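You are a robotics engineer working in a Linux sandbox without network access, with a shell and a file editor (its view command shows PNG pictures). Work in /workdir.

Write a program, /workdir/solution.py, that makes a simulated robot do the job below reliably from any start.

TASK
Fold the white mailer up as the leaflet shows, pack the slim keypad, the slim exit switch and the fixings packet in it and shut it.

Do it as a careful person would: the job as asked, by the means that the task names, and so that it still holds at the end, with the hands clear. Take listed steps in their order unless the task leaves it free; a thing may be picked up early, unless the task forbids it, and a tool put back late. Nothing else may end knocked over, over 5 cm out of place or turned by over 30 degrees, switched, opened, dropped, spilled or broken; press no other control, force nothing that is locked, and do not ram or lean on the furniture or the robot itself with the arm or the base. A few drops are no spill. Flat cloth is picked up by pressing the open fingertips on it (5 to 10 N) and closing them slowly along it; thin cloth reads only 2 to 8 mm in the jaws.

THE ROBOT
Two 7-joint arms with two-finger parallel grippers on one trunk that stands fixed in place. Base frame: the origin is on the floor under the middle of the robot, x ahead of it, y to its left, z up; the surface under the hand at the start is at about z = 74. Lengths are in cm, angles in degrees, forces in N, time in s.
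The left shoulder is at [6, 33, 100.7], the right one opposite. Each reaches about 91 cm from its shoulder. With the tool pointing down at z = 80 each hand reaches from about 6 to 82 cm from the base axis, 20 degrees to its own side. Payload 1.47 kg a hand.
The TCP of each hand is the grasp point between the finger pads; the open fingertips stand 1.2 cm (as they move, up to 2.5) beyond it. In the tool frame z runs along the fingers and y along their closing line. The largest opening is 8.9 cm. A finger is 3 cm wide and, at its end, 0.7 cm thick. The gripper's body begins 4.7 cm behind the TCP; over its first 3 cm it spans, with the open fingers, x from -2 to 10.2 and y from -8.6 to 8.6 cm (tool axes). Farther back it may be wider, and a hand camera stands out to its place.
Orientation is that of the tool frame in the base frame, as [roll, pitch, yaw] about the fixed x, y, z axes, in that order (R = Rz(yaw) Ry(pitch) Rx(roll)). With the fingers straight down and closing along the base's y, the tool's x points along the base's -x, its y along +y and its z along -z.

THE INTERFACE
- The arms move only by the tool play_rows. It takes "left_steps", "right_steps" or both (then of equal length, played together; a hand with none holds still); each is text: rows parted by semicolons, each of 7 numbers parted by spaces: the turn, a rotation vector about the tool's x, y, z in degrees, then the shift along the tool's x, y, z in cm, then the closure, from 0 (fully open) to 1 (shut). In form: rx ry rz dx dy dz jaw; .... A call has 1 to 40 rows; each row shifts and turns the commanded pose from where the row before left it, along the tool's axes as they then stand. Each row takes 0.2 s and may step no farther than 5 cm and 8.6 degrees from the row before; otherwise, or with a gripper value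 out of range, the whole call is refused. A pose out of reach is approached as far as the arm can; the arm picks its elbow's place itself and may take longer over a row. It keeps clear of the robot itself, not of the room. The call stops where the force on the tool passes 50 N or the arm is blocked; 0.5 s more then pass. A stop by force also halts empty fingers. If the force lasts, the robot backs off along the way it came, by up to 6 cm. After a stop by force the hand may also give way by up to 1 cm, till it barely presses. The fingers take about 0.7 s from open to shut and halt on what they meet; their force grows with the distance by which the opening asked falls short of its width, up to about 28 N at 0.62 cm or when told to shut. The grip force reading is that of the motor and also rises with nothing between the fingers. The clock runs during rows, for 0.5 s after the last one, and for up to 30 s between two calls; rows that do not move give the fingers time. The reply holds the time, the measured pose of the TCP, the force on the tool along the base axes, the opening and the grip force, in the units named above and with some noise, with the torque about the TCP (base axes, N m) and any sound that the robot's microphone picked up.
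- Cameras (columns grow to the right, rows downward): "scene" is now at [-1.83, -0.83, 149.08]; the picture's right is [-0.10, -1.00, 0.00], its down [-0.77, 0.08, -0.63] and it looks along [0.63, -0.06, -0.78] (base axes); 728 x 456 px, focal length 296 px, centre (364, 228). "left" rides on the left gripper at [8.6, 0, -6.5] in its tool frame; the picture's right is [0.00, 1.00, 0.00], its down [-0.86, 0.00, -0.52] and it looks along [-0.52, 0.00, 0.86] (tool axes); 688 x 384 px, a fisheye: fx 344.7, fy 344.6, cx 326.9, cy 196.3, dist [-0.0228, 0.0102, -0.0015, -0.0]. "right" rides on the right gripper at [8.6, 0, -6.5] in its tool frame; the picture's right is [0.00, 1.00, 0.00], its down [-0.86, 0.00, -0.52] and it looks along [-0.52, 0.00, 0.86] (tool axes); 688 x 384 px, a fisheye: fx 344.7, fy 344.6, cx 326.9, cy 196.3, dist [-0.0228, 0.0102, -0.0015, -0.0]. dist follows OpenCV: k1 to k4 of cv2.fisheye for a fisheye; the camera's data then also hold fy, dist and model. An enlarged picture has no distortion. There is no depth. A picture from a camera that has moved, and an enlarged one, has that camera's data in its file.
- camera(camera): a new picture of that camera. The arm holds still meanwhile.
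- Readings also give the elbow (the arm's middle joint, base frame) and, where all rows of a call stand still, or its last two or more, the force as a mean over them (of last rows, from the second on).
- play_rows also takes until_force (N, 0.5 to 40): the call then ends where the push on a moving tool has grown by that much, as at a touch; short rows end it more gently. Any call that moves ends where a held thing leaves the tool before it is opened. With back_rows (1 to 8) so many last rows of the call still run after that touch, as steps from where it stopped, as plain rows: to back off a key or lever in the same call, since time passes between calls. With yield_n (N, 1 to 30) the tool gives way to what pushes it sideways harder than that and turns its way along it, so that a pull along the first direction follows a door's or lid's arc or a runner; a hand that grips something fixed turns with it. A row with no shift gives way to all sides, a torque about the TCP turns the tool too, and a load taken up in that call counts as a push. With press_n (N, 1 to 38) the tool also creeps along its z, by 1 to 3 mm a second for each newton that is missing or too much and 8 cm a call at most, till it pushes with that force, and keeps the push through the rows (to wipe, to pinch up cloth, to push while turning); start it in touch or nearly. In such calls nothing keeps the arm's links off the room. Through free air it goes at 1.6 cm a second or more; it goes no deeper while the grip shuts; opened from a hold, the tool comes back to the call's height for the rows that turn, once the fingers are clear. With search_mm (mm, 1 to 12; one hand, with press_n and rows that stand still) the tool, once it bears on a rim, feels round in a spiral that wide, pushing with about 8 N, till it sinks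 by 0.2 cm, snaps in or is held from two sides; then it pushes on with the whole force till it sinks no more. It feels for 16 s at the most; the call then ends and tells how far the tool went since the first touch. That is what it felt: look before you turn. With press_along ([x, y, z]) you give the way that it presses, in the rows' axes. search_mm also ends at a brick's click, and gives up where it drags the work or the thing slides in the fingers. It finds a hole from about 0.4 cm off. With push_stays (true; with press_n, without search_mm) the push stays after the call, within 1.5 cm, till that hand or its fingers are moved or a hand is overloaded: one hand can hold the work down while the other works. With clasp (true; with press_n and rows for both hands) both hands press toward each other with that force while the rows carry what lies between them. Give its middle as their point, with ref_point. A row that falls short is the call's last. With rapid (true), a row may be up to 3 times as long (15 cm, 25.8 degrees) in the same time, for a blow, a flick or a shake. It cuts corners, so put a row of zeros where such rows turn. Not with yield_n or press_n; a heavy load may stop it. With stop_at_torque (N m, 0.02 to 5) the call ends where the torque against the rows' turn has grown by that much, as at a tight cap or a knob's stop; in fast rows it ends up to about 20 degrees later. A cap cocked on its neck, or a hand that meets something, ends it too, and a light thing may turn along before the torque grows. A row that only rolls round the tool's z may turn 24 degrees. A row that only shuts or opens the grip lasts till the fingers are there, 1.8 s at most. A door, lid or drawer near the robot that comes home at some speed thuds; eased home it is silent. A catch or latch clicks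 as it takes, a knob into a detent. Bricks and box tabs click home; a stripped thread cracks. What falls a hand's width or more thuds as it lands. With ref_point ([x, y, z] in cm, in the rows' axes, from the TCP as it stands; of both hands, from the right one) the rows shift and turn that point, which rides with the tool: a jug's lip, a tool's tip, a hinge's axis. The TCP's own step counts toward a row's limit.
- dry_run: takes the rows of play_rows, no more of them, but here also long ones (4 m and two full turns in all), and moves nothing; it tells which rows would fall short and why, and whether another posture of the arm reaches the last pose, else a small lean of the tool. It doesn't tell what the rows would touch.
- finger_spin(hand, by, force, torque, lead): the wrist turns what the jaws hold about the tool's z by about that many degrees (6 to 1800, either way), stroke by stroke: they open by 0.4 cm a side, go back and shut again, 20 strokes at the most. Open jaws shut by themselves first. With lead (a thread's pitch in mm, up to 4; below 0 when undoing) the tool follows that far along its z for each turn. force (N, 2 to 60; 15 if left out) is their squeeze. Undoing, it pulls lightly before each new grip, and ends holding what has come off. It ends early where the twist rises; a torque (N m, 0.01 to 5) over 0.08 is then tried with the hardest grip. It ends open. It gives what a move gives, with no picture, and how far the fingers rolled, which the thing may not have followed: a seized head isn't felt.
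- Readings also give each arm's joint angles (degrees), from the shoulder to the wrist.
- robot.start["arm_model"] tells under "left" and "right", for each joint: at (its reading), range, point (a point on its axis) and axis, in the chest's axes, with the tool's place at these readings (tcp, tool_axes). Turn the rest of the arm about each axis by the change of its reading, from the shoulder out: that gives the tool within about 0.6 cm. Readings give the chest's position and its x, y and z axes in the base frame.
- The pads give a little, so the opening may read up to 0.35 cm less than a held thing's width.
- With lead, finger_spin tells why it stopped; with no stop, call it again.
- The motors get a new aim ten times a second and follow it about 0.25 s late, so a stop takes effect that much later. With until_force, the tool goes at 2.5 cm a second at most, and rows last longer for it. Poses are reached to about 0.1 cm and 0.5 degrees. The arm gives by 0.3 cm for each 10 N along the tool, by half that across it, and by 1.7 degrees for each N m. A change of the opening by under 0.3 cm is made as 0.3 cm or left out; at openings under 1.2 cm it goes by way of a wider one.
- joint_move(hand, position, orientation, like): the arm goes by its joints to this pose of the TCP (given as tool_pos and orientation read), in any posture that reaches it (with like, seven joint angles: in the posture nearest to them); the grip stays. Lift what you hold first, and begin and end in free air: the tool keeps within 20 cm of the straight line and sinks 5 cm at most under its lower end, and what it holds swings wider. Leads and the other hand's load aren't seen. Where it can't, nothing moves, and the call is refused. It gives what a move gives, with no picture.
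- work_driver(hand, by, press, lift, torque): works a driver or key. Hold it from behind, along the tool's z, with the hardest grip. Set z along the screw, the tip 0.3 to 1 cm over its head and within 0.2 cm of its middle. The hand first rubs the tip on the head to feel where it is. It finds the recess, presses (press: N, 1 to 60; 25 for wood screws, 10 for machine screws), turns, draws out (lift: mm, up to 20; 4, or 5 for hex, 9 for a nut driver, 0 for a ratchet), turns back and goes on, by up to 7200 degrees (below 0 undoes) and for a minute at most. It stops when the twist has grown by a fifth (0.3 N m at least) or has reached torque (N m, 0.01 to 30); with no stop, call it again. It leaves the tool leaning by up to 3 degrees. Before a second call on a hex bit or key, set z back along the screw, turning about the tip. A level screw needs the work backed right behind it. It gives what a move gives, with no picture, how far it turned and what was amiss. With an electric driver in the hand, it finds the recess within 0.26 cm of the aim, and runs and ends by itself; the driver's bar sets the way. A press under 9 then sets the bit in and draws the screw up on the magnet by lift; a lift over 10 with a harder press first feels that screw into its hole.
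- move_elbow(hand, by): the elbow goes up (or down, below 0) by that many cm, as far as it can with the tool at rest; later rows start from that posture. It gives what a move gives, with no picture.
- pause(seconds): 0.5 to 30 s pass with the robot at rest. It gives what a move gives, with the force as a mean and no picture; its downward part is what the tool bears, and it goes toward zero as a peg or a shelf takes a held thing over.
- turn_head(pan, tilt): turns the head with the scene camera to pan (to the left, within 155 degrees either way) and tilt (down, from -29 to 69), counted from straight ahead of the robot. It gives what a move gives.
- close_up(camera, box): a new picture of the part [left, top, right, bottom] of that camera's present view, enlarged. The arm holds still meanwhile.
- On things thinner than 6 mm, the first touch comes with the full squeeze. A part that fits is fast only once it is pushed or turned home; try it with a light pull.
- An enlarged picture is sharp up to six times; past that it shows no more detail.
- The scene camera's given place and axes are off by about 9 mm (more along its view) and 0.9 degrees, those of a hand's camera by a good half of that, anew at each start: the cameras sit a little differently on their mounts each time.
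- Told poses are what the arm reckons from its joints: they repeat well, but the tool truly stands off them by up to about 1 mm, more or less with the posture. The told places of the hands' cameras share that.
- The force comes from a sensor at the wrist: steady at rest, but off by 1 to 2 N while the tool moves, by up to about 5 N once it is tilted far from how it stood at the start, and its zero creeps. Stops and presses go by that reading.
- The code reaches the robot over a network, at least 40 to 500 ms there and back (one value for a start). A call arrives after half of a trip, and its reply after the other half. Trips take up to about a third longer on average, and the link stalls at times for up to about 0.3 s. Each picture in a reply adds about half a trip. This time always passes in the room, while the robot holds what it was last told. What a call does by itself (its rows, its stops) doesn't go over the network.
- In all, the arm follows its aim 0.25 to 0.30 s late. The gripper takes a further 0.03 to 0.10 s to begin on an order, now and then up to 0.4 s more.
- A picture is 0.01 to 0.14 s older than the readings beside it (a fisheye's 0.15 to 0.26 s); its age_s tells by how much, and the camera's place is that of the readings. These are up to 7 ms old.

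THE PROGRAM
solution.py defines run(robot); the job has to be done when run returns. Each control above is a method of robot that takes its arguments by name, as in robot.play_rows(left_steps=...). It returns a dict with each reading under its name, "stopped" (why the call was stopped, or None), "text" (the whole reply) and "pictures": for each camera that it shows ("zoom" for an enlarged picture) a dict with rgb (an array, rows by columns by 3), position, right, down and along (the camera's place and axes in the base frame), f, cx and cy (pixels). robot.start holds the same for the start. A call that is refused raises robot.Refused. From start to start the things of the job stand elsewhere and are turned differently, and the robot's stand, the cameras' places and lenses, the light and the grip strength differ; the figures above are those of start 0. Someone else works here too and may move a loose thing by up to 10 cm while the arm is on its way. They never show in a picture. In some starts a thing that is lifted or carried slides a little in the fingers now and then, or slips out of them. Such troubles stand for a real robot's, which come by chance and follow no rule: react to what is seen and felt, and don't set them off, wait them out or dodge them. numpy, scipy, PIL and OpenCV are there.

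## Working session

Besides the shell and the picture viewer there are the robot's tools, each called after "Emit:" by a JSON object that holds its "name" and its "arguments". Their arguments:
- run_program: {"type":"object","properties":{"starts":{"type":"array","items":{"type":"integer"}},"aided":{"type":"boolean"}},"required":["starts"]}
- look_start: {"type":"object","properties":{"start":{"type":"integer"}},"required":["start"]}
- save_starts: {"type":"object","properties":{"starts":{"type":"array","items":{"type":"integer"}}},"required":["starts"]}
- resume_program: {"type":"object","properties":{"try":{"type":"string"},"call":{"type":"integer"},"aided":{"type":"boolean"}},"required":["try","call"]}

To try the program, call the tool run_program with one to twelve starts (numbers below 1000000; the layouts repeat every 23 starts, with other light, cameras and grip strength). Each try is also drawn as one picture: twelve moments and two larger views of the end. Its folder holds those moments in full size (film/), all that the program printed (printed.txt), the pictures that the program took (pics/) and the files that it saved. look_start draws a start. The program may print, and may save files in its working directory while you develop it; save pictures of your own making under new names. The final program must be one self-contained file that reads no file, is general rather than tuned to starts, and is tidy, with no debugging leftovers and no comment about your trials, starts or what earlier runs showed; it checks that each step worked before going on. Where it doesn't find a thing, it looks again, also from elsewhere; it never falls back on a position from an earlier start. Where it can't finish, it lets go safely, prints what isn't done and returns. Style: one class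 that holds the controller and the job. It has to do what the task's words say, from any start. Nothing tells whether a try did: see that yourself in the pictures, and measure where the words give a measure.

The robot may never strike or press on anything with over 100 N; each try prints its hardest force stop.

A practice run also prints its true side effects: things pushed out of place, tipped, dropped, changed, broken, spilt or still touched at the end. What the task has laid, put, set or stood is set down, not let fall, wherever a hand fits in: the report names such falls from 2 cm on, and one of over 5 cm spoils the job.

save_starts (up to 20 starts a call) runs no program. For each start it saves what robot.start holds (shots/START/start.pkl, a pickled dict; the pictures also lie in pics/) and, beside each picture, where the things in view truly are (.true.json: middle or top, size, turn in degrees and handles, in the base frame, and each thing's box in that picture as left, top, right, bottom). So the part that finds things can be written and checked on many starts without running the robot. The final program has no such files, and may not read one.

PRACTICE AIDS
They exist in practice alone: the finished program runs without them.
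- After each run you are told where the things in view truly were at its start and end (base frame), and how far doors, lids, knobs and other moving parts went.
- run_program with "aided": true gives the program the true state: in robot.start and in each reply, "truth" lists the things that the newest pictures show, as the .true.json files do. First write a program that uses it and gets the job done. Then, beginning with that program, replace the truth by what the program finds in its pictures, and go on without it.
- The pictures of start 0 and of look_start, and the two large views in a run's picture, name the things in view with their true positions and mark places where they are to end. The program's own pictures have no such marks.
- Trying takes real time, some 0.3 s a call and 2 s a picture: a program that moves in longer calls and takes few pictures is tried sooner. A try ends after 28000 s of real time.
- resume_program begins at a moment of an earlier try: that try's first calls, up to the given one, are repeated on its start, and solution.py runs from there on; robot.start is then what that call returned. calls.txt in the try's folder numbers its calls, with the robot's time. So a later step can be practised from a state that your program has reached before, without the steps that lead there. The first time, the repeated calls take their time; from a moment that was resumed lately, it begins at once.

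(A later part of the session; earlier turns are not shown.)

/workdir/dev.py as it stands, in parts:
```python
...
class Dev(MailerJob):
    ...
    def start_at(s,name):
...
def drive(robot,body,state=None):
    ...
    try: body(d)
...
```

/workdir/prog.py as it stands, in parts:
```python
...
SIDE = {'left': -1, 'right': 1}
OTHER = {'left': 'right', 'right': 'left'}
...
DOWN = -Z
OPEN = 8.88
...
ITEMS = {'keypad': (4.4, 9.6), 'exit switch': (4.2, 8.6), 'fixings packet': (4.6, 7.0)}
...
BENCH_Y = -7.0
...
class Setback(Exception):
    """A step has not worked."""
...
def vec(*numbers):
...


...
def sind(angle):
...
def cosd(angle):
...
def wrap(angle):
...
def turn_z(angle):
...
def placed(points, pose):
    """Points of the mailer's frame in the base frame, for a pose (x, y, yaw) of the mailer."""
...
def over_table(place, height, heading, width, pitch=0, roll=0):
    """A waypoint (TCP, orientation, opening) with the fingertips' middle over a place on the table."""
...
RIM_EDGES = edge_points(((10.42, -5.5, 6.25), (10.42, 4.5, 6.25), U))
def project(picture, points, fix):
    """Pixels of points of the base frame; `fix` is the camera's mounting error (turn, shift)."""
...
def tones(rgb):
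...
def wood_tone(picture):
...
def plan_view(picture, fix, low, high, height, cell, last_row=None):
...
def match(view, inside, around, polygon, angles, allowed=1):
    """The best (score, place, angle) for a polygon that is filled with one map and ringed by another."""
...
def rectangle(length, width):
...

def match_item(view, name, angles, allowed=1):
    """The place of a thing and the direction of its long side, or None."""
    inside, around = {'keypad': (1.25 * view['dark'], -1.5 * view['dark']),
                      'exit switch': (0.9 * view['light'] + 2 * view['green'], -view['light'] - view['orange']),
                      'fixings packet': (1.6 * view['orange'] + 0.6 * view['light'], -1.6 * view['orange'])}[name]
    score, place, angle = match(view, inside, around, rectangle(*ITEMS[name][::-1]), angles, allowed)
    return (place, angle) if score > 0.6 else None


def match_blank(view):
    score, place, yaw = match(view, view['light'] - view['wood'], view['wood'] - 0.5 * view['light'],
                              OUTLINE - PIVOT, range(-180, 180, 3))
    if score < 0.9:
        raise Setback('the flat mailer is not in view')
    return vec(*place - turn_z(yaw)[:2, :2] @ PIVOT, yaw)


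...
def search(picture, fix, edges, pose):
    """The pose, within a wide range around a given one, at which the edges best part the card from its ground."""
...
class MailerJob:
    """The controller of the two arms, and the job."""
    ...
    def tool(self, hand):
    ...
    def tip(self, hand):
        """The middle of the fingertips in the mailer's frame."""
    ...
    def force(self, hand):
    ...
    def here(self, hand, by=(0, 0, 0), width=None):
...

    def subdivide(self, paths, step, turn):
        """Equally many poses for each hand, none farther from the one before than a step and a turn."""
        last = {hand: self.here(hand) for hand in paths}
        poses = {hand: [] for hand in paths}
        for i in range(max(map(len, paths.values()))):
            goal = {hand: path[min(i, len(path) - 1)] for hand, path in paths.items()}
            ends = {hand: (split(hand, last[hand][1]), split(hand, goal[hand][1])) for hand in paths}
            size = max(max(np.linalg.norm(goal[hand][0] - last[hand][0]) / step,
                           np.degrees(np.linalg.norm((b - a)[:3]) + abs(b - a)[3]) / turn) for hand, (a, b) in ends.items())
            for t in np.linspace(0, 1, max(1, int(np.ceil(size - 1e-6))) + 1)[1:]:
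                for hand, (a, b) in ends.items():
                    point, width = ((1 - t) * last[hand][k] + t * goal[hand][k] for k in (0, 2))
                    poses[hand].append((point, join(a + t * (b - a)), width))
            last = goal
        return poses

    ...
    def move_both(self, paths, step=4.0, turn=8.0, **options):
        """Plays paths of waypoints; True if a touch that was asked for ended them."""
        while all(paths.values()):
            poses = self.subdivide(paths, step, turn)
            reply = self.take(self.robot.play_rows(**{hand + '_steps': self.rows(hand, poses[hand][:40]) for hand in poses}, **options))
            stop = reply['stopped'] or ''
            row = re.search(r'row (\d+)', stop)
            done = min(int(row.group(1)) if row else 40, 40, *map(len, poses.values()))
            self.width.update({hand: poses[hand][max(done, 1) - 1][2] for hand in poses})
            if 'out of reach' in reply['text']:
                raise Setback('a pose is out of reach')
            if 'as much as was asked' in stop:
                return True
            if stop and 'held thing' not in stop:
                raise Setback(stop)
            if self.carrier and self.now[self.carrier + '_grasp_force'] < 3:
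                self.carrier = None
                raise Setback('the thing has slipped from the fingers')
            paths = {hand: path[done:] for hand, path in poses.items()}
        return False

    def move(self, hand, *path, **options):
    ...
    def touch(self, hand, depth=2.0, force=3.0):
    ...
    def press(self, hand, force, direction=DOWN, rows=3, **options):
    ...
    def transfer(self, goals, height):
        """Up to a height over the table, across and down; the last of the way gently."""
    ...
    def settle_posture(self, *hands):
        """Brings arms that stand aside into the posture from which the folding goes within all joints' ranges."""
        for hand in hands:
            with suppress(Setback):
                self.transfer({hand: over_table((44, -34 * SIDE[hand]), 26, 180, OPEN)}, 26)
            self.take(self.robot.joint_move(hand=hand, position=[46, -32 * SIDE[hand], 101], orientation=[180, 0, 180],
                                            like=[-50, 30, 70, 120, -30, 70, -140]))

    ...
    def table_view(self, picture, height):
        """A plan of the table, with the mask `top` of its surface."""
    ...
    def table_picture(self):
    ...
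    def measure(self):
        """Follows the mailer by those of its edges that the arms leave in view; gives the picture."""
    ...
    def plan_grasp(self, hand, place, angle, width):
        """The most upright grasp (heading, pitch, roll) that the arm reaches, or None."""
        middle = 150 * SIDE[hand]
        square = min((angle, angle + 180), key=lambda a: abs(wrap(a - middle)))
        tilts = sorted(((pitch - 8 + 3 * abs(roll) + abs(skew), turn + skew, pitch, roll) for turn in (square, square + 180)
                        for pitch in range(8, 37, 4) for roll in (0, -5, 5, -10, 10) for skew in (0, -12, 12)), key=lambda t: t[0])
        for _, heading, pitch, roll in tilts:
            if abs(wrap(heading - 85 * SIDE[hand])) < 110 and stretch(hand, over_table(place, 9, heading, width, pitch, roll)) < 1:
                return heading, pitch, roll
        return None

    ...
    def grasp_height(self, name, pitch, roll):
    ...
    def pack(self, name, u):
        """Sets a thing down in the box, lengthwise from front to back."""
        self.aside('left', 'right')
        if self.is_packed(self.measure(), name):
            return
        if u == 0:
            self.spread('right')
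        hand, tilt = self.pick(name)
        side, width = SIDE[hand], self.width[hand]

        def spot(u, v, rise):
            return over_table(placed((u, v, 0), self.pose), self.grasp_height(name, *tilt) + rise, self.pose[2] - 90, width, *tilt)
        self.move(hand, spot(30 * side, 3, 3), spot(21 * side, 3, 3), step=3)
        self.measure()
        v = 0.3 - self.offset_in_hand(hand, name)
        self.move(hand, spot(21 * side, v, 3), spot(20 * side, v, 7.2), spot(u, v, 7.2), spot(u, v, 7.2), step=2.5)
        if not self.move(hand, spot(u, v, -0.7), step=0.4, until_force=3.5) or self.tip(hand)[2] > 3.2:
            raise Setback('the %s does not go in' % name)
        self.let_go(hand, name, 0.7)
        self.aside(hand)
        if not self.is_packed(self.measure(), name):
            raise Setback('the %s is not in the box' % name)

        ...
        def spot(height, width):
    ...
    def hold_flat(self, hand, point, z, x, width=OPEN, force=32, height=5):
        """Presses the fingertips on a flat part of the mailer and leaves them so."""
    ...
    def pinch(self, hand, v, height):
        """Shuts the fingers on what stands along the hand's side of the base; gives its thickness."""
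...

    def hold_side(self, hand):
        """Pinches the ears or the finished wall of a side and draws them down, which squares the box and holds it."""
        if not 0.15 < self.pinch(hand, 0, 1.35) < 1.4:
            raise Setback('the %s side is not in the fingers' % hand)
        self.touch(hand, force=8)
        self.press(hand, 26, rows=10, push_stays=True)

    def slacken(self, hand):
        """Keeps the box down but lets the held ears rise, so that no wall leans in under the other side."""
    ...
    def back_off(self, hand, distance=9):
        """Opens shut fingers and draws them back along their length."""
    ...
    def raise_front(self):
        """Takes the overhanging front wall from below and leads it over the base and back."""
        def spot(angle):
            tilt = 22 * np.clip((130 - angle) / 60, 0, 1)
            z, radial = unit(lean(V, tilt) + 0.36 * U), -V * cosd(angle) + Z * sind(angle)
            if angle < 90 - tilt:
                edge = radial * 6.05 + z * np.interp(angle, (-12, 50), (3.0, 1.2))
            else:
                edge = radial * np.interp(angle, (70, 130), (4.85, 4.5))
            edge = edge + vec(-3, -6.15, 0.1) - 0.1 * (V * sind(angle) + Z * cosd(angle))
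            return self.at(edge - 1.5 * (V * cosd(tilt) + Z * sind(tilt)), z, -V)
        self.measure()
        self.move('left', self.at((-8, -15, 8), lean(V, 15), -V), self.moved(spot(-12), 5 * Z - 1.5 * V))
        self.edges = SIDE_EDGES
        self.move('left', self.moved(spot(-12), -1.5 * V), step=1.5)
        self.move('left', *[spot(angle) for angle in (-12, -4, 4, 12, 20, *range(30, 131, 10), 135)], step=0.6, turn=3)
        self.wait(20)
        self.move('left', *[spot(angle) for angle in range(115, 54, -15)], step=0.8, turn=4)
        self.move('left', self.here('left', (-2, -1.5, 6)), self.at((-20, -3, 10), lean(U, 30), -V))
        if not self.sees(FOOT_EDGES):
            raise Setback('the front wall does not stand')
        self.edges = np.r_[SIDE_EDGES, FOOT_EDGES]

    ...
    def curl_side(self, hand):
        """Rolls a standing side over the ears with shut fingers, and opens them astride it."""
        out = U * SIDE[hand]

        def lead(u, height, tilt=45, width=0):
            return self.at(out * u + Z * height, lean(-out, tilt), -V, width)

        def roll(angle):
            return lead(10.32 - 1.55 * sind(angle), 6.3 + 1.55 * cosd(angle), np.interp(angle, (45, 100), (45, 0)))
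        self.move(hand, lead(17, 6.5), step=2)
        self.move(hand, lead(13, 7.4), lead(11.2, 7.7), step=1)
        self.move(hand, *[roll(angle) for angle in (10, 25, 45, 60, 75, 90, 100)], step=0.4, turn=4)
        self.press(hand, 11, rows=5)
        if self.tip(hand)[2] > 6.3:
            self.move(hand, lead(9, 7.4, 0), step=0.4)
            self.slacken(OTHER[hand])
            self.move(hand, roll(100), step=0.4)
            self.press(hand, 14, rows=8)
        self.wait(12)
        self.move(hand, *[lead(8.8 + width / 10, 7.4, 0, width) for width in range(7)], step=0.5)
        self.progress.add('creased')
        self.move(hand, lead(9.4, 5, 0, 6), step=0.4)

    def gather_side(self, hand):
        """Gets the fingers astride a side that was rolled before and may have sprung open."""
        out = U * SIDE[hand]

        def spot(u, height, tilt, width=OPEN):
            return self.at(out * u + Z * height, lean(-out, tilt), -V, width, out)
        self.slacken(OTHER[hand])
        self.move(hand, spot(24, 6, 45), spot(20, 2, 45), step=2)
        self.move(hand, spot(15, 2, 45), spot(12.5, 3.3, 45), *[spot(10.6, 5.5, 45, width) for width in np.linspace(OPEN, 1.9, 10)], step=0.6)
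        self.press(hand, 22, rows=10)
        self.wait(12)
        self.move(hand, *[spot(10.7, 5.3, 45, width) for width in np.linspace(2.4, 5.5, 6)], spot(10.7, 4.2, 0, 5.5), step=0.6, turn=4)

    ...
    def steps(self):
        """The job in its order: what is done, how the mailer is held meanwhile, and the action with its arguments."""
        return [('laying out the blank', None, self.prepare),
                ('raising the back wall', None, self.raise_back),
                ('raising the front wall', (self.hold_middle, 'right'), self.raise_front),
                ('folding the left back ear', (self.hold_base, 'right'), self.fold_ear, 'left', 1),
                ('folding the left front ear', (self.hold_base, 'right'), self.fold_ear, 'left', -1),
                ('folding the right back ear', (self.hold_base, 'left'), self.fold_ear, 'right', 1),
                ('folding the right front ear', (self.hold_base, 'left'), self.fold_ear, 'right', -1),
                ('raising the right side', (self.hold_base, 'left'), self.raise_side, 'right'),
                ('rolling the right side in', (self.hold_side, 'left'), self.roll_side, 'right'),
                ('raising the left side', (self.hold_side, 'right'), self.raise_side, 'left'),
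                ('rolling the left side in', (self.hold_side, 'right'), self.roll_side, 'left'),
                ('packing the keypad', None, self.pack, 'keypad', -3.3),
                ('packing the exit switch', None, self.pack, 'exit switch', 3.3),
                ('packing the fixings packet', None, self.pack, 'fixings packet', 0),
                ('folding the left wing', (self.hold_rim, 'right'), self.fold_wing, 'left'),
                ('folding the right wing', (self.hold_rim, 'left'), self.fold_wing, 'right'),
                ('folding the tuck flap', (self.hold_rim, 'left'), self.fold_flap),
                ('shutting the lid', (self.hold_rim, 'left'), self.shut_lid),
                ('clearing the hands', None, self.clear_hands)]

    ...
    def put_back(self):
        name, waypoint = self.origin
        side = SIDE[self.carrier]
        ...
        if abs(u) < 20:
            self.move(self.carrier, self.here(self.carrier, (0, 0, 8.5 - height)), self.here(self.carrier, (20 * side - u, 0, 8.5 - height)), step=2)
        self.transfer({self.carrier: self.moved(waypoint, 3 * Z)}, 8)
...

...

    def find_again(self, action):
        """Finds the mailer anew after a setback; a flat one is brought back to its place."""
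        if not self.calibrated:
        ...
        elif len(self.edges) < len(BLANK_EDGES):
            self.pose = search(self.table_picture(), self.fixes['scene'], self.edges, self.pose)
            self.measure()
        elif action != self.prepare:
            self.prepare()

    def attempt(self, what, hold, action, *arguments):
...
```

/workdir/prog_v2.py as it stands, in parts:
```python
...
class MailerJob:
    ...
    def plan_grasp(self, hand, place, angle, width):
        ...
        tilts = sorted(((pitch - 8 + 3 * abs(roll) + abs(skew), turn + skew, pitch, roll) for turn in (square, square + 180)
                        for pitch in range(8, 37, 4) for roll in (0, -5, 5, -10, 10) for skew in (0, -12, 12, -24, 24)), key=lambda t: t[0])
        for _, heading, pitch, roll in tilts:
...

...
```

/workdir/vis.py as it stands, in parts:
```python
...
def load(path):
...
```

```bash
cd /workdir && cut -d'|' -f1 runs/058_start28/log.txt | sed -n '/STEP packing the keypad/,$p' | grep -n -B6 -A6 'JUMP white' | cut -c1-170 | head -60; echo; cut -d'|' -f1 runs/058_start28/log.txt | sed -n '/STEP folding the tuck/,$p' | head -24 | cut -c1-330
```

```text
84-387 t912 pack/pick:610 R[32.5 15.6 3.4] F[-0.4 -0.8 0.1] w4.51 g11 M 44.3 -8.1 -89.0 TF=-4 
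85-388 t914 pack:677 R[21.0 2.9 3.5] F[-0.0 -0.4 -0.1] w4.51 g11 M 44.3 -8.1 -89.4 TF=-4 
86-   SEE pack:678 measure  err u -0.06 v -0.04 yaw 0.0
87-   INHAND true [ 0.05  0.25 -0.7 ] yaw -179.61284273994158 tilt 2
88-390 t916 hand_picture/wait:340 L[-60.1 1.3 26.0] F[-0.1 -0.2 -0.1] w8.89 g0 R[21.0 2.9 3.5] F[-0.1 -0.5 -0.2] w4.51 g10 M 44.3 -8.1 -89.4 TF=-4 
89-   INHAND seen -0.60
90:   JUMP white mailer [44.3, -8.1, 74.1] -> [44.1, 4.6, 74.1] yaw -89.0 tilt 0
91-   JUMP slim keypad [43.6, -2.3, 75.1] -> [43.2, 10.2, 75.1] yaw -88.0 tilt 0
92-   JUMP slim exit switch [43.9, -14.1, 75.1] -> [43.6, -1.6, 75.1] yaw 92.0 tilt 0
93-392 t919 pack:680 R[12.7 0.9 7.8] F[0.7 -0.4 0.2] w4.51 g10 M 44.1 4.6 -88.6 TF=-4 
94-393 t920 pack:681 R[12.6 0.8 7.7] F[-0.3 -0.9 -0.4] w4.51 g11 M 44.1 4.6 -88.6 TF=-4 
95-RETREAT Setback('the fixings packet does not go in')
96-394 t923 retreat/put_back:1085 R[32.7 0.7 8.5] F[-0.1 -0.8 0.2] w4.51 g11 M 44.1 4.6 -89.0 TF=-4 
--
177-471 t1122 retreat/back_off:781 R[-2.4 12.3 14.7] F[-1.0 -1.2 1.3] w4.51 g0 M 44.0 4.6 -89.0 L=-42 TF=103 right hand out of reach, approached as far as the arm can: ro
178-472 t1124 retreat/back_off:781 L[-13.1 -2.0 9.6] F[-0.0 -0.5 -0.5] w5.92 g0 M 44.0 4.6 -89.0 L=-42 TF=104 STOP stopped in row 6 (left hand): the held thing left the t
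179-473 t1125 retreat/back_off:781 L[-15.2 -1.8 14.8] F[-0.2 -0.1 -0.3] w5.92 g0 M 44.0 4.6 -88.9 L=-42 TF=103 
180-474 t1126 retreat/rise:1101 R[-2.4 12.2 18.2] F[-1.0 -0.8 0.7] w4.48 g0 M 44.0 4.6 -88.9 L=-32 TF=84 right hand out of reach, approached as far as the arm can: row 2 
181-475 t1127 retreat/rise:1101 L[-15.2 -1.8 26.0] F[-0.3 -0.2 -0.1] w5.92 g0 M 44.0 4.6 -88.9 L=-32 TF=84 
182-476 t1128 settle_posture/transfer:435 R[-2.4 12.2 18.2] F[-0.9 -0.4 0.1] w4.48 g0 M 44.0 4.6 -88.9 L=-32 TF=84 right hand out of reach, approached as far as the arm c
183:   JUMP white mailer [44.0, 4.6, 74.1] -> [55.8, 0.2, 74.1] yaw -131.0 tilt 0
184-   JUMP slim keypad [43.2, 10.3, 75.1] -> [58.7, 5.2, 75.1] yaw -130.0 tilt 0
185-   JUMP slim exit switch [43.5, -1.5, 75.1] -> [50.6, -3.5, 75.1] yaw 49.0 tilt 0
186-   JUMP fixings packet [44.6, 4.6, 75.1] -> [55.3, 0.9, 75.1] yaw 50.0 tilt 0
187-477 t1135 retreat/settle_posture:445 R[30.7 13.7 24.7] F[0.6 -1.0 0.0] w4.48 g0 M 55.8 0.2 -130.9 TF=80 
188-478 t1143 settle_posture/transfer:435 L[-17.8 -30.9 27.1] F[-0.4 -0.2 -0.5] w8.75 g0 M 55.8 0.2 -130.9 L=-30 TF=80 
189-479 t1144 settle_posture/transfer:435 L[-17.7 -31.1 25.9] F[-0.2 -0.2 -0.2] w8.75 g0 M 55.8 0.2 -130.9 L=-30 TF=80 

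STEP folding the tuck flap @ 464
465 t1093 fold_flap:1001 R[11.3 3.4 25.9] F[-0.3 -0.2 0.8] w5.88 g0 M 44.0 4.6 -89.0 TF=-4 
466 t1095 fold_flap:1001 R[-2.5 6.1 21.5] F[-0.4 -0.2 0.2] w5.88 g0 M 44.0 4.6 -89.0 TF=-4 
467 t1098 fold_flap:1002 R[-2.4 6.1 21.5] F[-0.0 -0.7 2.4] w0.28 g21 M 44.0 4.6 -89.0  
468 t1102 fold_flap:1003 R[-2.5 13.3 13.0] F[-2.2 0.9 4.2] w0.32 g21 M 44.0 4.6 -89.0 L=-56 TF=139 
469 t1118 fold_flap/wait:340 L[-11.0 -1.8 5.9] F[-2.7 -4.9 23.9] w6.26 g8 R[-2.4 13.3 13.0] F[-1.8 1.0 4.5] w0.28 g21 M 44.0 4.6 -89.0 L=-57 TF=139 
470 t1120 fold_flap:1007 R[-2.4 12.5 14.4] F[1.0 0.9 4.0] w0.28 g21 M 44.0 4.6 -89.0 L=-52 TF=126 right hand out of reach, approached as far as the arm can: row 3 (row 3: the arm would meet the robot's body; short by 0.8 cm and 3.0 degrees) 
RETREAT Setback('a pose is out of reach')
471 t1122 retreat/back_off:781 R[-2.4 12.3 14.7] F[-1.0 -1.2 1.3] w4.51 g0 M 44.0 4.6 -89.0 L=-42 TF=103 right hand out of reach, approached as far as the arm can: row 4 (row 4: the arm would meet the robot's body; short by 1.7 cm and 0.0 degrees) 
472 t1124 retreat/back_off:781 L[-13.1 -2.0 9.6] F[-0.0 -0.5 -0.5] w5.92 g0 M 44.0 4.6 -89.0 L=-42 TF=104 STOP stopped in row 6 (left hand): the held thing left the tool; the commanded pose is now the  
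473 t1125 retreat/back_off:781 L[-15.2 -1.8 14.8] F[-0.2 -0.1 -0.3] w5.92 g0 M 44.0 4.6 -88.9 L=-42 TF=103 
474 t1126 retreat/rise:1101 R[-2.4 12.2 18.2] F[-1.0 -0.8 0.7] w4.48 g0 M 44.0 4.6 -88.9 L=-32 TF=84 right hand out of reach, approached as far as the arm can: row 2 (row 2: the arm would meet the robot's body; short by 1.0 cm and 0.0 degrees) 
475 t1127 retreat/rise:1101 L[-15.2 -1.8 26.0] F[-0.3 -0.2 -0.1] w5.92 g0 M 44.0 4.6 -88.9 L=-32 TF=84 
476 t1128 settle_posture/transfer:435 R[-2.4 12.2 18.2] F[-0.9 -0.4 0.1] w4.48 g0 M 44.0 4.6 -88.9 L=-32 TF=84 right hand out of reach, approached as far as the arm can: row 1 (row 1: the arm would meet the robot's body; short by 3.2 cm and 0.0 degrees) 
   JUMP white mailer [44.0, 4.6, 74.1] -> [55.8, 0.2, 74.1] yaw -131.0 tilt 0
   JUMP slim keypad [43.2, 10.3, 75.1] -> [58.7, 5.2, 75.1] yaw -130.0 tilt 0
   JUMP slim exit switch [43.5, -1.5, 75.1] -> [50.6, -3.5, 75.1] yaw 49.0 tilt 0
   JUMP fixings packet [44.6, 4.6, 75.1] -> [55.3, 0.9, 75.1] yaw 50.0 tilt 0
477 t1135 retreat/settle_posture:445 R[30.7 13.7 24.7] F[0.6 -1.0 0.0] w4.48 g0 M 55.8 0.2 -130.9 TF=80 
478 t1143 settle_posture/transfer:435 L[-17.8 -30.9 27.1] F[-0.4 -0.2 -0.5] w8.75 g0 M 55.8 0.2 -130.9 L=-30 TF=80 
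479 t1144 settle_posture/transfer:435 L[-17.7 -31.1 25.9] F[-0.2 -0.2 -0.2] w8.75 g0 M 55.8 0.2 -130.9 L=-30 TF=80 
480 t1146 retreat/settle_posture:445 L[-17.6 -28.2 25.7] F[-0.2 -0.1 -0.3] w8.75 g0 M 55.8 0.2 -130.9 L=-30 TF=80 
481 t1149 aside/transfer:435 R[46.5 26.2 26.0] F[0.1 -0.7 0.4] w8.89 g0 M 55.8 0.2 -131.0 L=-30 TF=80 
482 t1152 aside/transfer:435 L[-32.0 -42.2 25.9] F[-0.2 -0.1 -0.2] w8.75 g0 M 55.8 0.2 -131.0  
```

```bash
cd /workdir && grep -h 'out of reach' runs/05[18]*/log.txt | sed -E 's/.* ([a-z_]+\/?[a-z_]*):[0-9]+ .*(row|rows) /\1 row /' | cut -c1-220 | sort | uniq -c | sort -rn | head -24; grep -h JUMP runs/05[18]*/log.txt | wc -l
```

```text
     12 RETREAT Setback('a pose is out of reach')
      5 RETREAT Setback('a thing lies out of reach')
      1 settle_posture/transfer row 3: joint 3, 7 at its end (1 is at the shoulder); short by 3.3 cm and 7.0 degrees |  q154 30 -175 127 2 83 -175
      1 settle_posture/transfer row 3: joint 3, 7 at its end (1 is at the shoulder); short by 3.3 cm and 7.0 degrees |  q154 29 -175 126 2 84 -175
      1 settle_posture/transfer row 1: the arm would meet the robot's body; short by 3.2 cm and 0.0 degrees) |  q122 95 -82 117 84 13 105
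      1 settle_posture/transfer row 1: the arm is stretched; short by 3.1 cm and 0.0 degrees) |  q-5 67 35 25 -10 104 55
      1 settle_posture/transfer row 1: the arm is stretched; short by 2.9 cm and 0.0 degrees) |  q-3 69 34 21 -10 106 54
      1 settle_posture/transfer row 1: the arm is stretched; short by 2.4 cm and 0.0 degrees) |  q-8 71 61 22 -33 108 59
      1 settle_posture/transfer row 1: the arm is stretched; short by 1.9 cm and 0.0 degrees) |  q-4 68 39 22 -13 107 56
      1 settle_posture/transfer row 1: joint 1, 6 at its end (1 is at the shoulder); short by 2.1 cm and 0.0 degrees) |  q-174 -64 137 29 -147 -96 85
      1 retreat/rise row 2: the arm would meet the robot's body; short by 1.0 cm and 0.0 degrees) |  q122 95 -82 117 84 13 105
      1 retreat/rise row 1: the arm is stretched; short by 1.6 cm and 0.0 degrees) |  q-7 67 39 29 -13 102 56
      1 retreat/rise row 1: the arm is stretched; short by 1.6 cm and 0.0 degrees) |  q-5 67 35 26 -10 104 55
      1 retreat/rise row 1: the arm is stretched; short by 1.6 cm and 0.0 degrees) |  q-4 68 35 24 -10 104 54
      1 retreat/rise row 1: the arm is stretched; short by 1.2 cm and 0.0 degrees) |  q-7 72 62 22 -35 108 59
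      1 retreat/rise row 1: joint 1, 6 at its end (1 is at the shoulder); short by 1.3 cm and 0.0 degrees) |  q-174 -65 134 28 -144 -96 84
      1 retreat/back_off row 8: joint 1, 6 at its end (1 is at the shoulder); short by 1.8 cm and 0.0 degrees) |  q-176 -32 123 66 -154 -95 -45
      1 retreat/back_off row 4: the arm would meet the robot's body; short by 1.7 cm and 0.0 degrees) |  q121 95 -77 116 82 8 109
      1 retreat/back_off row 4: the arm is stretched; short by 2.0 cm and 0.0 degrees) |  q-7 67 40 30 -13 101 56
      1 retreat/back_off row 4: the arm is stretched; short by 1.9 cm and 0.0 degrees) |  q-5 69 36 25 -12 104 55
      1 retreat/back_off row 4: the arm is stretched; short by 1.9 cm and 0.0 degrees) |  q-4 68 35 25 -10 103 54
      1 retreat/back_off row 4: the arm is stretched; short by 1.7 cm and 0.0 degrees) |  q-7 73 62 21 -36 107 58
      1 retreat/back_off row 4: joint 1, 6 at its end (1 is at the shoulder); short by 1.6 cm and 0.0 degrees) |  q-174 -67 130 28 -140 -96 84
      1 raise_front row 4: the arm would meet the robot's body; short by 0.3 cm and 0.0 degrees) |  q20 29 37 138 -121 24 -8
58
```

```bash
cd /workdir && cat > t_g37.py <<'E'
import pickle,numpy as np,cv2
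from prog import *
P=pickle.load(open('runs/058_start37/pics.pkl','rb'))
p=[p for p in P if p[0]==37][0]
pic=p[2]; fix=p[5]['right']
c=vec(67.7,-21.6)
view=plan_view(pic,fix,c-16,c+16,0.8,0.14,last_row=262)
seen=match_item(view,'fixings packet',range(0,180,2)); print(seen)
J=MailerJob.__new__(MailerJob); g=J.plan_grasp('right',*seen,4.6); print(g, J.grasp_height('fixings packet',*g[1:]))
im=pic['rgb'].copy()
q=rectangle(7,4.6)@turn_z(seen[1])[:2,:2].T+seen[0]
px=project(pic,np.c_[q,np.full(4,74.8)],fix)
cv2.polylines(im,[px.round().astype(np.int32)],True,(0,255,0),1)
cv2.imwrite('pics/s.png',cv2.resize(im,None,fx=1.5,fy=1.5)[...,::-1])
E
python t_g37.py; grep -E '^(38|39) ' runs/058_start37/calls.txt | cut -c1-400
```

```text
(array([ 69.34, -20.52]), 126)
(126, 8, 0) 0.45875965144009817
38 79.4 s play_rows
39 81.3 s play_rows
```

View /workdir/pics/s.png

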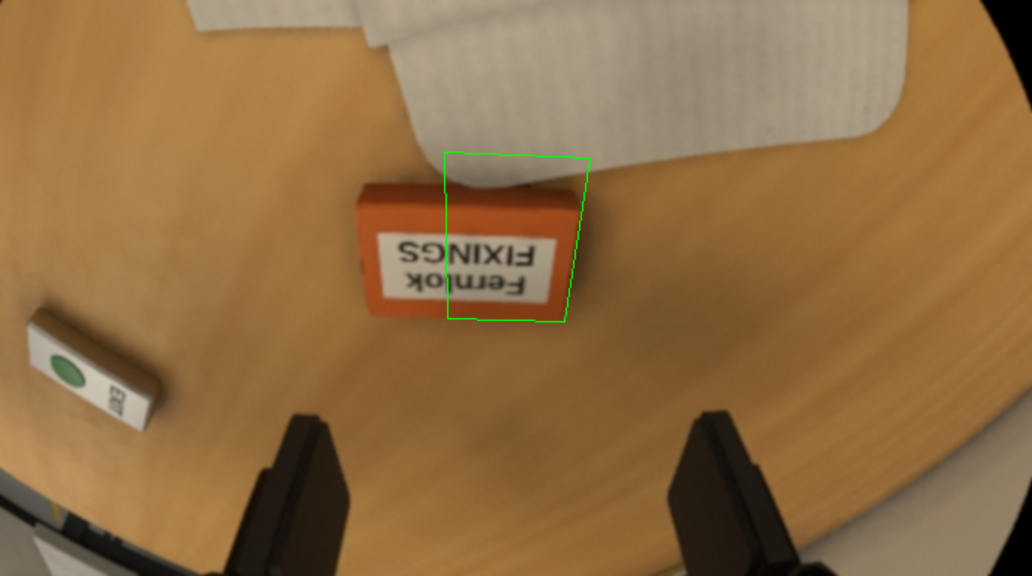

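```bash
cd /workdir && cat >> t_g37.py <<'E'
im=np.dstack([view['orange'],view['light'],view['dark']])*255
t=tones(pic['rgb'])-wood_tone(pic); print(wood_tone(pic))
for name,(x,y) in dict(top=(310,145),left=(245,180),bottom=(310,205),side=(310,130),wood=(150,100),wood2=(500,200)).items(): print(name,t[y-2:y+3,x-2:x+3].mean((0,1)))
cv2.imwrite('pics/s.png',cv2.resize(im.astype(np.uint8),None,fx=2.5,fy=2.5)[...,::-1])
for a in (36,126): print(match(view,1.6 * view['orange'] + 0.6 * view['light'], -1.6 * view['orange'],rectangle(7,4.6),[a]))
E
python t_g37.py
```

```text
(array([ 69.34, -20.52]), 126)
(126, 8, 0) 0.45875965144009817
[0.32397223 0.6104555  4.727388  ]
top [ 0.41136813  0.2721125  -0.3413984 ]
left [ 0.38204995  0.18196556 -0.33302444]
bottom [ 0.44478673  0.3256821  -0.59386367]
side [ 0.44603363  0.30902007 -0.9476637 ]
wood [-0.02888088 -0.03629434  0.14321184]
wood2 [ 0.01824768  0.02873264 -0.20302835]
(np.float32(0.77148974), array([ 67.52, -20.66]), 36)
(np.float32(0.8076248), array([ 69.34, -20.52]), 126)
```

View /workdir/pics/s.png

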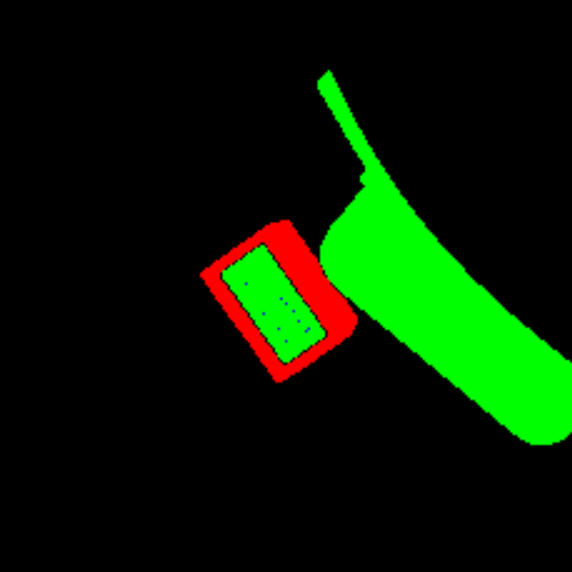

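```bash
cd /workdir && cp prog.py prog_v3.py && python - <<'E'
s=open('prog.py').read()
old=s[s.index("def match_item("):s.index("def match_blank(")]
new='''def match_item(view, name, angles, allowed=1):
    """The place of a thing and the direction of its long side, or None."""
    label = view['light'] * cv2.morphologyEx(view['orange'], cv2.MORPH_CLOSE, np.ones((2 * int(2 / view['cell']) + 1,) * 2))
    inside, around = {'keypad': (1.25 * view['dark'], -1.5 * view['dark']),
                      'exit switch': (0.9 * view['light'] + 2 * view['green'], -view['light'] - view['orange']),
                      'fixings packet': (1.3 * (view['orange'] + label), -1.3 * (view['orange'] + label))}[name]
    score, place, angle = match(view, inside, around, rectangle(*ITEMS[name][::-1]), angles, allowed)
    return (place, angle) if score > 0.6 else None


'''
open('prog.py','w').write(s.replace(old,new))
E
cat > t_items.py <<'E'
import pickle,glob,numpy as np,cv2,re
import prog,prog_v3
from prog import *
np.set_printoptions(precision=1,suppress=True)
def raw(mod,view,name,angles,allowed=1):
    got=[]
    m=mod.match
    def spy(*a): r=m(*a); got.append(r); return r
    mod.match=spy; mod.match_item(view,name,angles,allowed); mod.match=m
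    return got[0]
J=MailerJob.__new__(MailerJob)
n=0; so=[];sn=[]
for f in sorted(glob.glob('runs/0[45]*/pics.pkl')):
    try: P=pickle.load(open(f,'rb'))
    except Exception: continue
    for k,where,pic,true,pose,fixes,edges in P:
        if 'hand_picture' in where and 'pick' in where:
            hand='left' if pic['position'][1]>5 else 'right'
            e=np.array(pic['position']); a=np.array(pic['along']); c=(e+a*(74.8-e[2])/a[2])[:2]
            view=plan_view(pic,fixes[hand],c-16,c+16,0.8,0.14,last_row=262)
            if view['orange'].sum()*0.14**2<8: continue
            o=raw(prog_v3,view,'fixings packet',range(0,180,2)); w=raw(prog,view,'fixings packet',range(0,180,2))
            n+=1; so.append(o[0]); sn.append(w[0])
            if np.linalg.norm(o[1]-w[1])>0.4 or abs(sind(o[2]-w[2]))>0.08: print(f[5:-9],k,'old %.2f'%o[0],o[1],o[2],'new %.2f'%w[0],w[1],w[2])
print(n,np.percentile(so,[0,10,50]).tolist(),np.percentile(sn,[0,10,50]).tolist())
E
timeout 550 python t_items.py; cat t_find.py | head -20
```

```text
043_start14 42 old 0.79 [ 86.8 -21.9] 30 new 0.90 [ 87.4 -21.5] 34
051_start29 26 old 0.82 [ 76.9 -31.5] 104 new 0.94 [ 76.9 -31.9] 106
051_start29 316 old 0.88 [ 71.3 -40.3] 2 new 1.09 [ 71.8 -40.3] 2
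058_start27 391 old 0.85 [ 67.1 -40.4] 2 new 1.06 [ 67.7 -40.4] 2
058_start28 41 old 0.79 [ 65.3 -24.1] 82 new 0.93 [ 65.3 -24.8] 84
058_start37 34 old 0.83 [ 68.6 -20.7] 128 new 0.94 [ 67.9 -22.3] 34
058_start37 37 old 0.82 [ 69.3 -20.5] 128 new 0.83 [ 68.1 -21.5] 34
058_start37 58 old 0.83 [ 68.6 -20.9] 128 new 0.93 [ 67.9 -22.4] 34
058_start37 61 old 0.82 [ 69.4 -20.7] 128 new 0.83 [ 68.1 -21.7] 34
058_start37 82 old 0.85 [ 68.4 -20.6] 126 new 0.94 [ 67.9 -22.1] 34
058_start37 85 old 0.82 [ 69.4 -20.6] 126 new 0.83 [ 68.3 -21.6] 34
058_start37 106 old 0.83 [ 68.8 -20.9] 126 new 0.90 [ 68.  -22.4] 34
058_start37 109 old 0.82 [ 69.4 -20.7] 128 new 0.83 [ 68.2 -21.7] 34
058_start37 130 old 0.83 [ 68.8 -20.8] 126 new 0.90 [ 67.9 -22.4] 34
058_start37 133 old 0.82 [ 69.4 -20.5] 126 new 0.83 [ 68.1 -21.7] 34
058_start37 154 old 0.84 [ 68.5 -20.6] 126 new 0.94 [ 68.1 -22.2] 34
058_start37 157 old 0.81 [ 69.5 -20.6] 126 new 0.83 [ 68.4 -21.6] 34
058_start42 385 old 0.85 [ 55.2 -45.4] 0 new 0.94 [ 55.3 -47.1] 4
50 [0.6430184245109558, 0.7893124341964721, 0.8517230153083801] [0.5515151023864746, 0.8312615156173706, 1.0210716128349304]
import pickle,sys,numpy as np,cv2
from prog import *
P=pickle.load(open(f'runs/{sys.argv[1]}/pics.pkl','rb'))
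p=[p for p in P if p[0]>=int(sys.argv[2]) and 'table_picture' in p[1]][0]
n,where,pic,true,pose,fixes,edges=p
j=MailerJob.__new__(MailerJob); j.fixes=fixes
view=j.table_view(pic,0.8)
for name in ITEMS: print(name,match_item(view,name,range(0,180,6),cv2.erode(view['top'],np.ones((5,5)))))
im=np.dstack([view['wood']*.6+view['light'],view['top']*0.3+view['light']*.7,view['dark']+view['light']]).clip(0,1)[::-1,::-1]
a=pic['rgb']; a=cv2.resize(a,(int(a.shape[1]*400/a.shape[0]),400)); im=cv2.resize((im*255).astype(np.uint8),(int(im.shape[1]*400/im.shape[0]),400))
cv2.imwrite('pics/s.png',np.hstack([a,im])[...,::-1])
```

```bash
cd /workdir && cat > t_items2.py <<'E'
import pickle,glob,numpy as np,cv2,re
import prog,prog_v3
from prog import *
np.set_printoptions(precision=1,suppress=True)
def raw(mod,view,name,angles,allowed=1):
    got=[]
    m=mod.match
    def spy(*a): r=m(*a); got.append(r); return r
    mod.match=spy; mod.match_item(view,name,angles,allowed); mod.match=m
    return got[0]
J=MailerJob.__new__(MailerJob)
so=[];sn=[]
for f in sorted(glob.glob('runs/0[45]*/pics.pkl')):
    try: P=pickle.load(open(f,'rb'))
    except Exception: continue
    T=[p for p in P if 'table_picture' in p[1]]
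    for k,where,pic,true,pose,fixes,edges in T[:1]+T[-1:]:
        J.fixes=fixes
        view=J.table_view(pic,0.8); al=cv2.erode(view['top'],np.ones((5,5)))
        o=raw(prog_v3,view,'fixings packet',range(0,180,6),al); w=raw(prog,view,'fixings packet',range(0,180,6),al)
        so.append(o[0]); sn.append(w[0])
        if np.linalg.norm(o[1]-w[1])>0.8 or abs(sind(o[2]-w[2]))>0.15 or w[0]<0.75: print(f[5:-9],k,'old %.2f'%o[0],o[1],o[2],'new %.2f'%w[0],w[1],w[2])
print(len(so),np.percentile(so,[0,10,50]).tolist(),np.percentile(sn,[0,10,50]).tolist())
E
timeout 550 python t_items2.py
```

```text
040_start23 6 old 0.81 [ 67.5 -22.2] 42 new 0.94 [ 67.8 -22.5] 30
040_start23 23 old 0.80 [ 68.2 -23.6] 42 new 0.94 [ 68.5 -23.9] 30
041_start23 6 old 0.81 [ 67.5 -22.2] 42 new 0.94 [ 67.8 -22.5] 30
042_start1 6 old 0.91 [ 56.6 -35.5] 66 new 0.73 [ 56.6 -35.5] 66
042_start5 6 old 0.88 [ 67.8 -26.4] 72 new 1.03 [ 68.5 -26.4] 90
043_start1 6 old 0.91 [ 56.6 -35.5] 66 new 0.73 [ 56.6 -35.5] 66
043_start17 461 old 0.60 [ 41.2 -15.9] 0 new 0.00 [ 15. -75.] 0
043_start19 458 old 0.60 [ 40.9 -13.8] 0 new 0.00 [ 15. -75.] 0
043_start9 495 old 0.72 [ 69.2 -40.4] 0 new 0.54 [ 70.6 -40.4] 102
051_start26 6 old 0.78 [ 66.1 -24.3] 108 new 0.97 [ 66.8 -24.3] 90
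051_start26 412 old 0.60 [ 40.5 -14.5] 0 new 0.01 [ 52.8 -63.1] 12
051_start27 6 old 0.98 [ 72.7 -35.8] 72 new 0.68 [ 72.7 -35.8] 72
051_start29 392 old 0.60 [41.6 -2.2] 0 new 0.00 [ 15. -75.] 0
058_start27 6 old 0.98 [ 72.7 -35.8] 72 new 0.69 [ 72.7 -35.8] 72
058_start28 6 old 0.84 [ 65.7 -23.6] 72 new 0.95 [ 66.4 -23.6] 84
56 [0.6000000238418579, 0.7922996282577515, 0.9018963575363159] [0.0, 0.685861349105835, 0.9932951629161835]
```

```bash
cd /workdir && python - <<'E'
s=open('prog.py').read()
s=s.replace("(1.3 * (view['orange'] + label), -1.3 * (view['orange'] + label))","(1.4 * view['orange'] + 0.45 * view['light'] + 0.8 * label, -1.4 * (view['orange'] + label))")
open('prog.py','w').write(s)
E
(timeout 550 python t_items2.py > /tmp/a.txt &  timeout 550 python t_items.py > /tmp/b.txt; wait); cat /tmp/a.txt; grep -v -E 'start37 (5|6|8|1)' /tmp/b.txt
```

```text
040_start23 6 old 0.81 [ 67.5 -22.2] 42 new 0.97 [ 67.8 -22.5] 30
040_start23 23 old 0.80 [ 68.2 -23.6] 42 new 0.97 [ 68.5 -23.9] 30
041_start23 6 old 0.81 [ 67.5 -22.2] 42 new 0.97 [ 67.8 -22.5] 30
042_start5 6 old 0.88 [ 67.8 -26.4] 72 new 1.04 [ 68.5 -26.4] 90
043_start17 461 old 0.60 [ 41.2 -15.9] 0 new 0.45 [ 41.6 -15.9] 6
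043_start19 458 old 0.60 [ 40.9 -13.8] 0 new 0.45 [ 41.2 -13.8] 6
043_start9 495 old 0.72 [ 69.2 -40.4] 0 new 0.74 [ 69.2 -40.4] 0
051_start26 6 old 0.78 [ 66.1 -24.3] 108 new 0.98 [ 66.8 -24.3] 90
051_start26 412 old 0.60 [ 40.5 -14.5] 0 new 0.45 [ 40.9 -14.5] 6
051_start29 392 old 0.60 [41.6 -2.2] 0 new 0.45 [41.9 -7.5] 6
058_start28 6 old 0.84 [ 65.7 -23.6] 72 new 0.97 [ 66.4 -23.6] 84
56 [0.6000000238418579, 0.7922996282577515, 0.9018963575363159] [0.45000001788139343, 0.860974907875061, 1.0117256045341492]
043_start14 42 old 0.79 [ 86.8 -21.9] 30 new 0.91 [ 87.4 -21.5] 34
051_start29 316 old 0.88 [ 71.3 -40.3] 2 new 1.10 [ 71.8 -40.3] 2
058_start27 391 old 0.85 [ 67.1 -40.4] 2 new 1.07 [ 67.7 -40.4] 2
058_start28 41 old 0.79 [ 65.3 -24.1] 82 new 0.93 [ 65.3 -24.5] 84
058_start37 34 old 0.83 [ 68.6 -20.7] 128 new 0.94 [ 67.9 -22.3] 34
058_start37 37 old 0.82 [ 69.3 -20.5] 128 new 0.82 [ 68.1 -21.5] 34
058_start42 385 old 0.85 [ 55.2 -45.4] 0 new 0.94 [ 55.3 -47.1] 4
50 [0.6430184245109558, 0.7893124341964721, 0.8517230153083801] [0.5902851819992065, 0.8178774416446686, 1.028096079826355]
```

```bash
cd /workdir && python - <<'E'
s=open('prog.py').read()
def rep(a,b,n=1):
    global s
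    assert s.count(a)==n,(a,s.count(a))
    s=s.replace(a,b)
rep("""            if 'out of reach' in reply['text']:
                raise Setback('a pose is out of reach')
""","""            if 'out of reach' in reply['text'] and not all(self.is_at(hand, poses[hand][-1]) for hand in poses):
                raise Setback('a pose is out of reach')
""")
rep("""    def subdivide(self, paths, step, turn):""","""    def is_at(self, hand, waypoint):
        point, frame = self.tool(hand)
        return np.linalg.norm(point - waypoint[0]) < 0.8 and np.trace(frame.T @ waypoint[1]) > 1 + 2 * cosd(4)

    def subdivide(self, paths, step, turn):""")
rep("""        \"\"\"Brings arms that stand aside into the posture from which the folding goes within all joints' ranges.\"\"\"
        for hand in hands:
            with suppress(Setback):
                self.transfer({hand: over_table((44, -34 * SIDE[hand]), 26, 180, OPEN)}, 26)
""","""        \"\"\"Brings raised arms into the posture from which the folding goes within all joints' ranges.\"\"\"
        for hand in hands:
            point, frame, _ = over_table((44, -34 * SIDE[hand]), 26, 180, OPEN)
            with suppress(Setback):
                self.move(hand, (point, self.tool(hand)[1], OPEN), (point, frame, OPEN))
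""")
rep("for skew in (0, -12, 12))","for skew in (0, -12, 12, -24, 24))")
rep("""        self.move(hand, spot(21 * side, v, 3), spot(20 * side, v, 7.2), spot(u, v, 7.2), spot(u, v, 7.2), step=2.5)
""","""        self.move(hand, spot(21 * side, v, 3), spot(20 * side, v, 9), spot(u, v, 9), spot(u, v, 9), step=2.5)
        self.measure()
""")
rep("self.here(self.carrier, (0, 0, 8.5 - height)), self.here(self.carrier, (20 * side - u, 0, 8.5 - height))","self.here(self.carrier, (0, 0, 9.5 - height)), self.here(self.carrier, (20 * side - u, 0, 9.5 - height))")
rep("*range(30, 131, 10), 135)]","*range(30, 131, 10), 137)]")
rep('''    def hold_side(self, hand):
        """Pinches the ears or the finished wall of a side and draws them down, which squares the box and holds it."""
        if not 0.15 < self.pinch(hand, 0, 1.35) < 1.4:
            raise Setback('the %s side is not in the fingers' % hand)
        self.touch(hand, force=8)
        self.press(hand, 26, rows=10, push_stays=True)
''','''    def hold_side(self, hand, height=1.35, force=26):
        """Pinches the ears or the finished wall of a side at a height, and draws them down."""
        if not 0.15 < self.pinch(hand, 0, height) < 1.4:
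            raise Setback('the %s side is not in the fingers' % hand)
        self.press(hand, force, rows=12, push_stays=True)

    def hold_ears(self, hand):
        """Feels how far a side's ears are above the base, and holds them just short of it: that squares the box."""
        self.hold_side(hand, 2.8, 9)
        slack = 2.8 - self.tip(hand)[2]
        self.back_off(hand, 2)
        self.hold_side(hand, slack + 0.05)
''')
rep("(self.hold_side, 'left'), self.roll_side, 'right')","(self.hold_ears, 'left'), self.roll_side, 'right')")
rep("""        if self.tip(hand)[2] > 6.3:
            self.move(hand, lead(9, 7.4, 0), step=0.4)
""","""        if self.tip(hand)[2] > 6.3 and self.force(hand) @ out > 2.8:
            self.move(hand, lead(9, 7.4, 0), step=0.4)
""")
rep("""        self.slacken(OTHER[hand])
        self.move(hand, spot(24, 6, 45)""","""        self.move(hand, spot(24, 6, 45)""")
rep('''    def find_again(self, action):
        """Finds the mailer anew after a setback; a flat one is brought back to its place."""''','''    def relocate(self):
        self.pose = search(self.table_picture(), self.fixes['scene'], self.edges, self.pose)
        self.measure()

    def fetch(self):
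        """Draws a displaced box back to its place, by a finished side or else under the fingertips."""
        hand = 'left' if self.pose[1] > BENCH_Y else 'right'
        if np.sum(self.edges[:, 0, 2] > 6) == len(RIM_EDGES):
            self.pinch(hand, -2.5, 3.5)
            options = {}
        else:
            self.hold_flat(hand, (0, 2), DOWN, -V, OPEN, 12, 8)
            options = {'press_n': 12}
        point, frame, width = self.here(hand)
        turn = turn_z(self.bench[2] - self.pose[2])
        goal = turn @ (point - placed((0, 0, 0), self.pose)) + placed((0, 0, 0), self.bench)
        self.move(hand, (goal, turn @ frame, width), step=0.8, turn=3, **options)
        self.pose = self.bench.copy()
        self.back_off(hand)

    def find_again(self, action):
        """Finds the mailer anew after a setback, and brings it back to its place."""''')
rep("""            self.pose = search(self.table_picture(), self.fixes['scene'], self.edges, self.pose)
            self.measure()
        elif action""","""            self.relocate()
            astray = np.linalg.norm((self.pose - self.bench)[:2]) > 2.5 or abs(wrap(self.pose[2] - self.bench[2])) > 7
            if astray and 'fetched' not in self.progress:
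                self.progress.add('fetched')
                self.fetch()
                self.relocate()
        elif action""")
open('prog.py','w').write(s)
E
grep -n 'STEP' runs/051_start27/log.txt | sed -n 8,10p
cat > solution.py <<'E'
import sys; sys.path.insert(0,'/workdir')
from dev import *
import prog
prog.TRIES=2
def body(d):
    d.exact=1
    for st in d.start_at('rolling the right')[:1]:
        print(d.attempt(*st))
def run(robot): drive(robot,body,('051_start27',220))
E
sed -n '/^21[6-9] \|^22[0-2] /p' runs/051_start27/log.txt | cut -c1-140; cat runs/057_start27/solution.py; head -3 runs/057_start27/log.txt | cut -c1-150
```

```text
207:STEP raising the right side @ 205
224:STEP rolling the right side in @ 220
216 t580 raise_side:875 R[7.3 -0.1 12.9] F[1.4 -0.6 0.2] w8.88 g0 M 46.1 -8.0 -99.4 BW=76 LBE=84 LFE=86 RBE=87 RIW=10 ROW=82 RWT=20 |  q-90 
217 t585 raise_side/wait:340 L[-8.3 2.0 0.2] F[-5.6 -8.7 35.7] w7.73 g19 R[7.3 -0.1 12.9] F[1.2 -0.5 0.3] w8.88 g0 M 46.1 -8.0 -99.4 BW=76 L
218 t588 raise_side:877 R[22.1 0.0 9.4] F[0.3 -0.0 0.0] w8.88 g0 M 46.1 -8.0 -99.4 BW=76 FW=80 LBE=84 LFE=86 RIW=6 ROW=44 RWT=13 |  q-113 91
219 t589 raise_side:878 R[26.1 3.0 9.4] F[0.3 0.2 -0.1] w8.88 g0 M 46.1 -8.0 -99.4 BW=76 FW=80 LBE=84 LFE=86 RIW=6 RWT=13 |  q-111 92 86 136
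221 t591 change_hold/back_off:756 L[-8.7 1.8 3.1] F[-0.0 -0.3 -0.7] w6.99 g0 M 46.0 -8.0 -99.4 BW=75 FW=80 LBE=84 LFE=86 RIW=6 RWT=13 STOP s
222 t592 change_hold/back_off:756 L[-8.2 2.1 9.9] F[-0.0 0.1 -0.2] w6.99 g0 M 46.0 -8.0 -99.4 BW=75 FW=80 LBE=84 LFE=86 RIW=6 RWT=13 |  q-15
import sys; sys.path.insert(0,'/workdir')
from dev import *
def body(d):
    d.exact=1; prog.TRIES=2
    p=d.press; n=[0]
    def press(hand,force,*a,**k):
        p(hand,force,*a,**k)
        if force==32 and not n[0] and 'click' not in d.progress: n[0]=1; raise Setback('test')
    d.press=press
    sl=d.slacken; d.slacken=lambda h: n[0] and sl(h)
    d.attempt(*d.start_at('rolling the right')[0])
def run(robot): drive(robot,body,('051_start27',220))
STEP rolling the right side in @ 220
221 t592 change_hold/back_off:760 L[-8.6 1.8 8.2] F[0.0 -0.2 -0.2] w7.68 g0 M 46.0 -8.0 -99.3 BW=76.4 FW=80.3 LBE=82.9 LFE=86.1 L=0.6 RIW=6.2 RWT=13.4
222 t593 pinch/transfer:435 L[-9.9 0.2 8.5] F[0.1 0.0 -0.4] w4.49 g0 M 46.0 -8.0 -99.3 BW=76.4 FW=80.3 LBE=82.9 LFE=86.1 L=0.6 RIW=6.2 RWT=13.4 |  q-2
```

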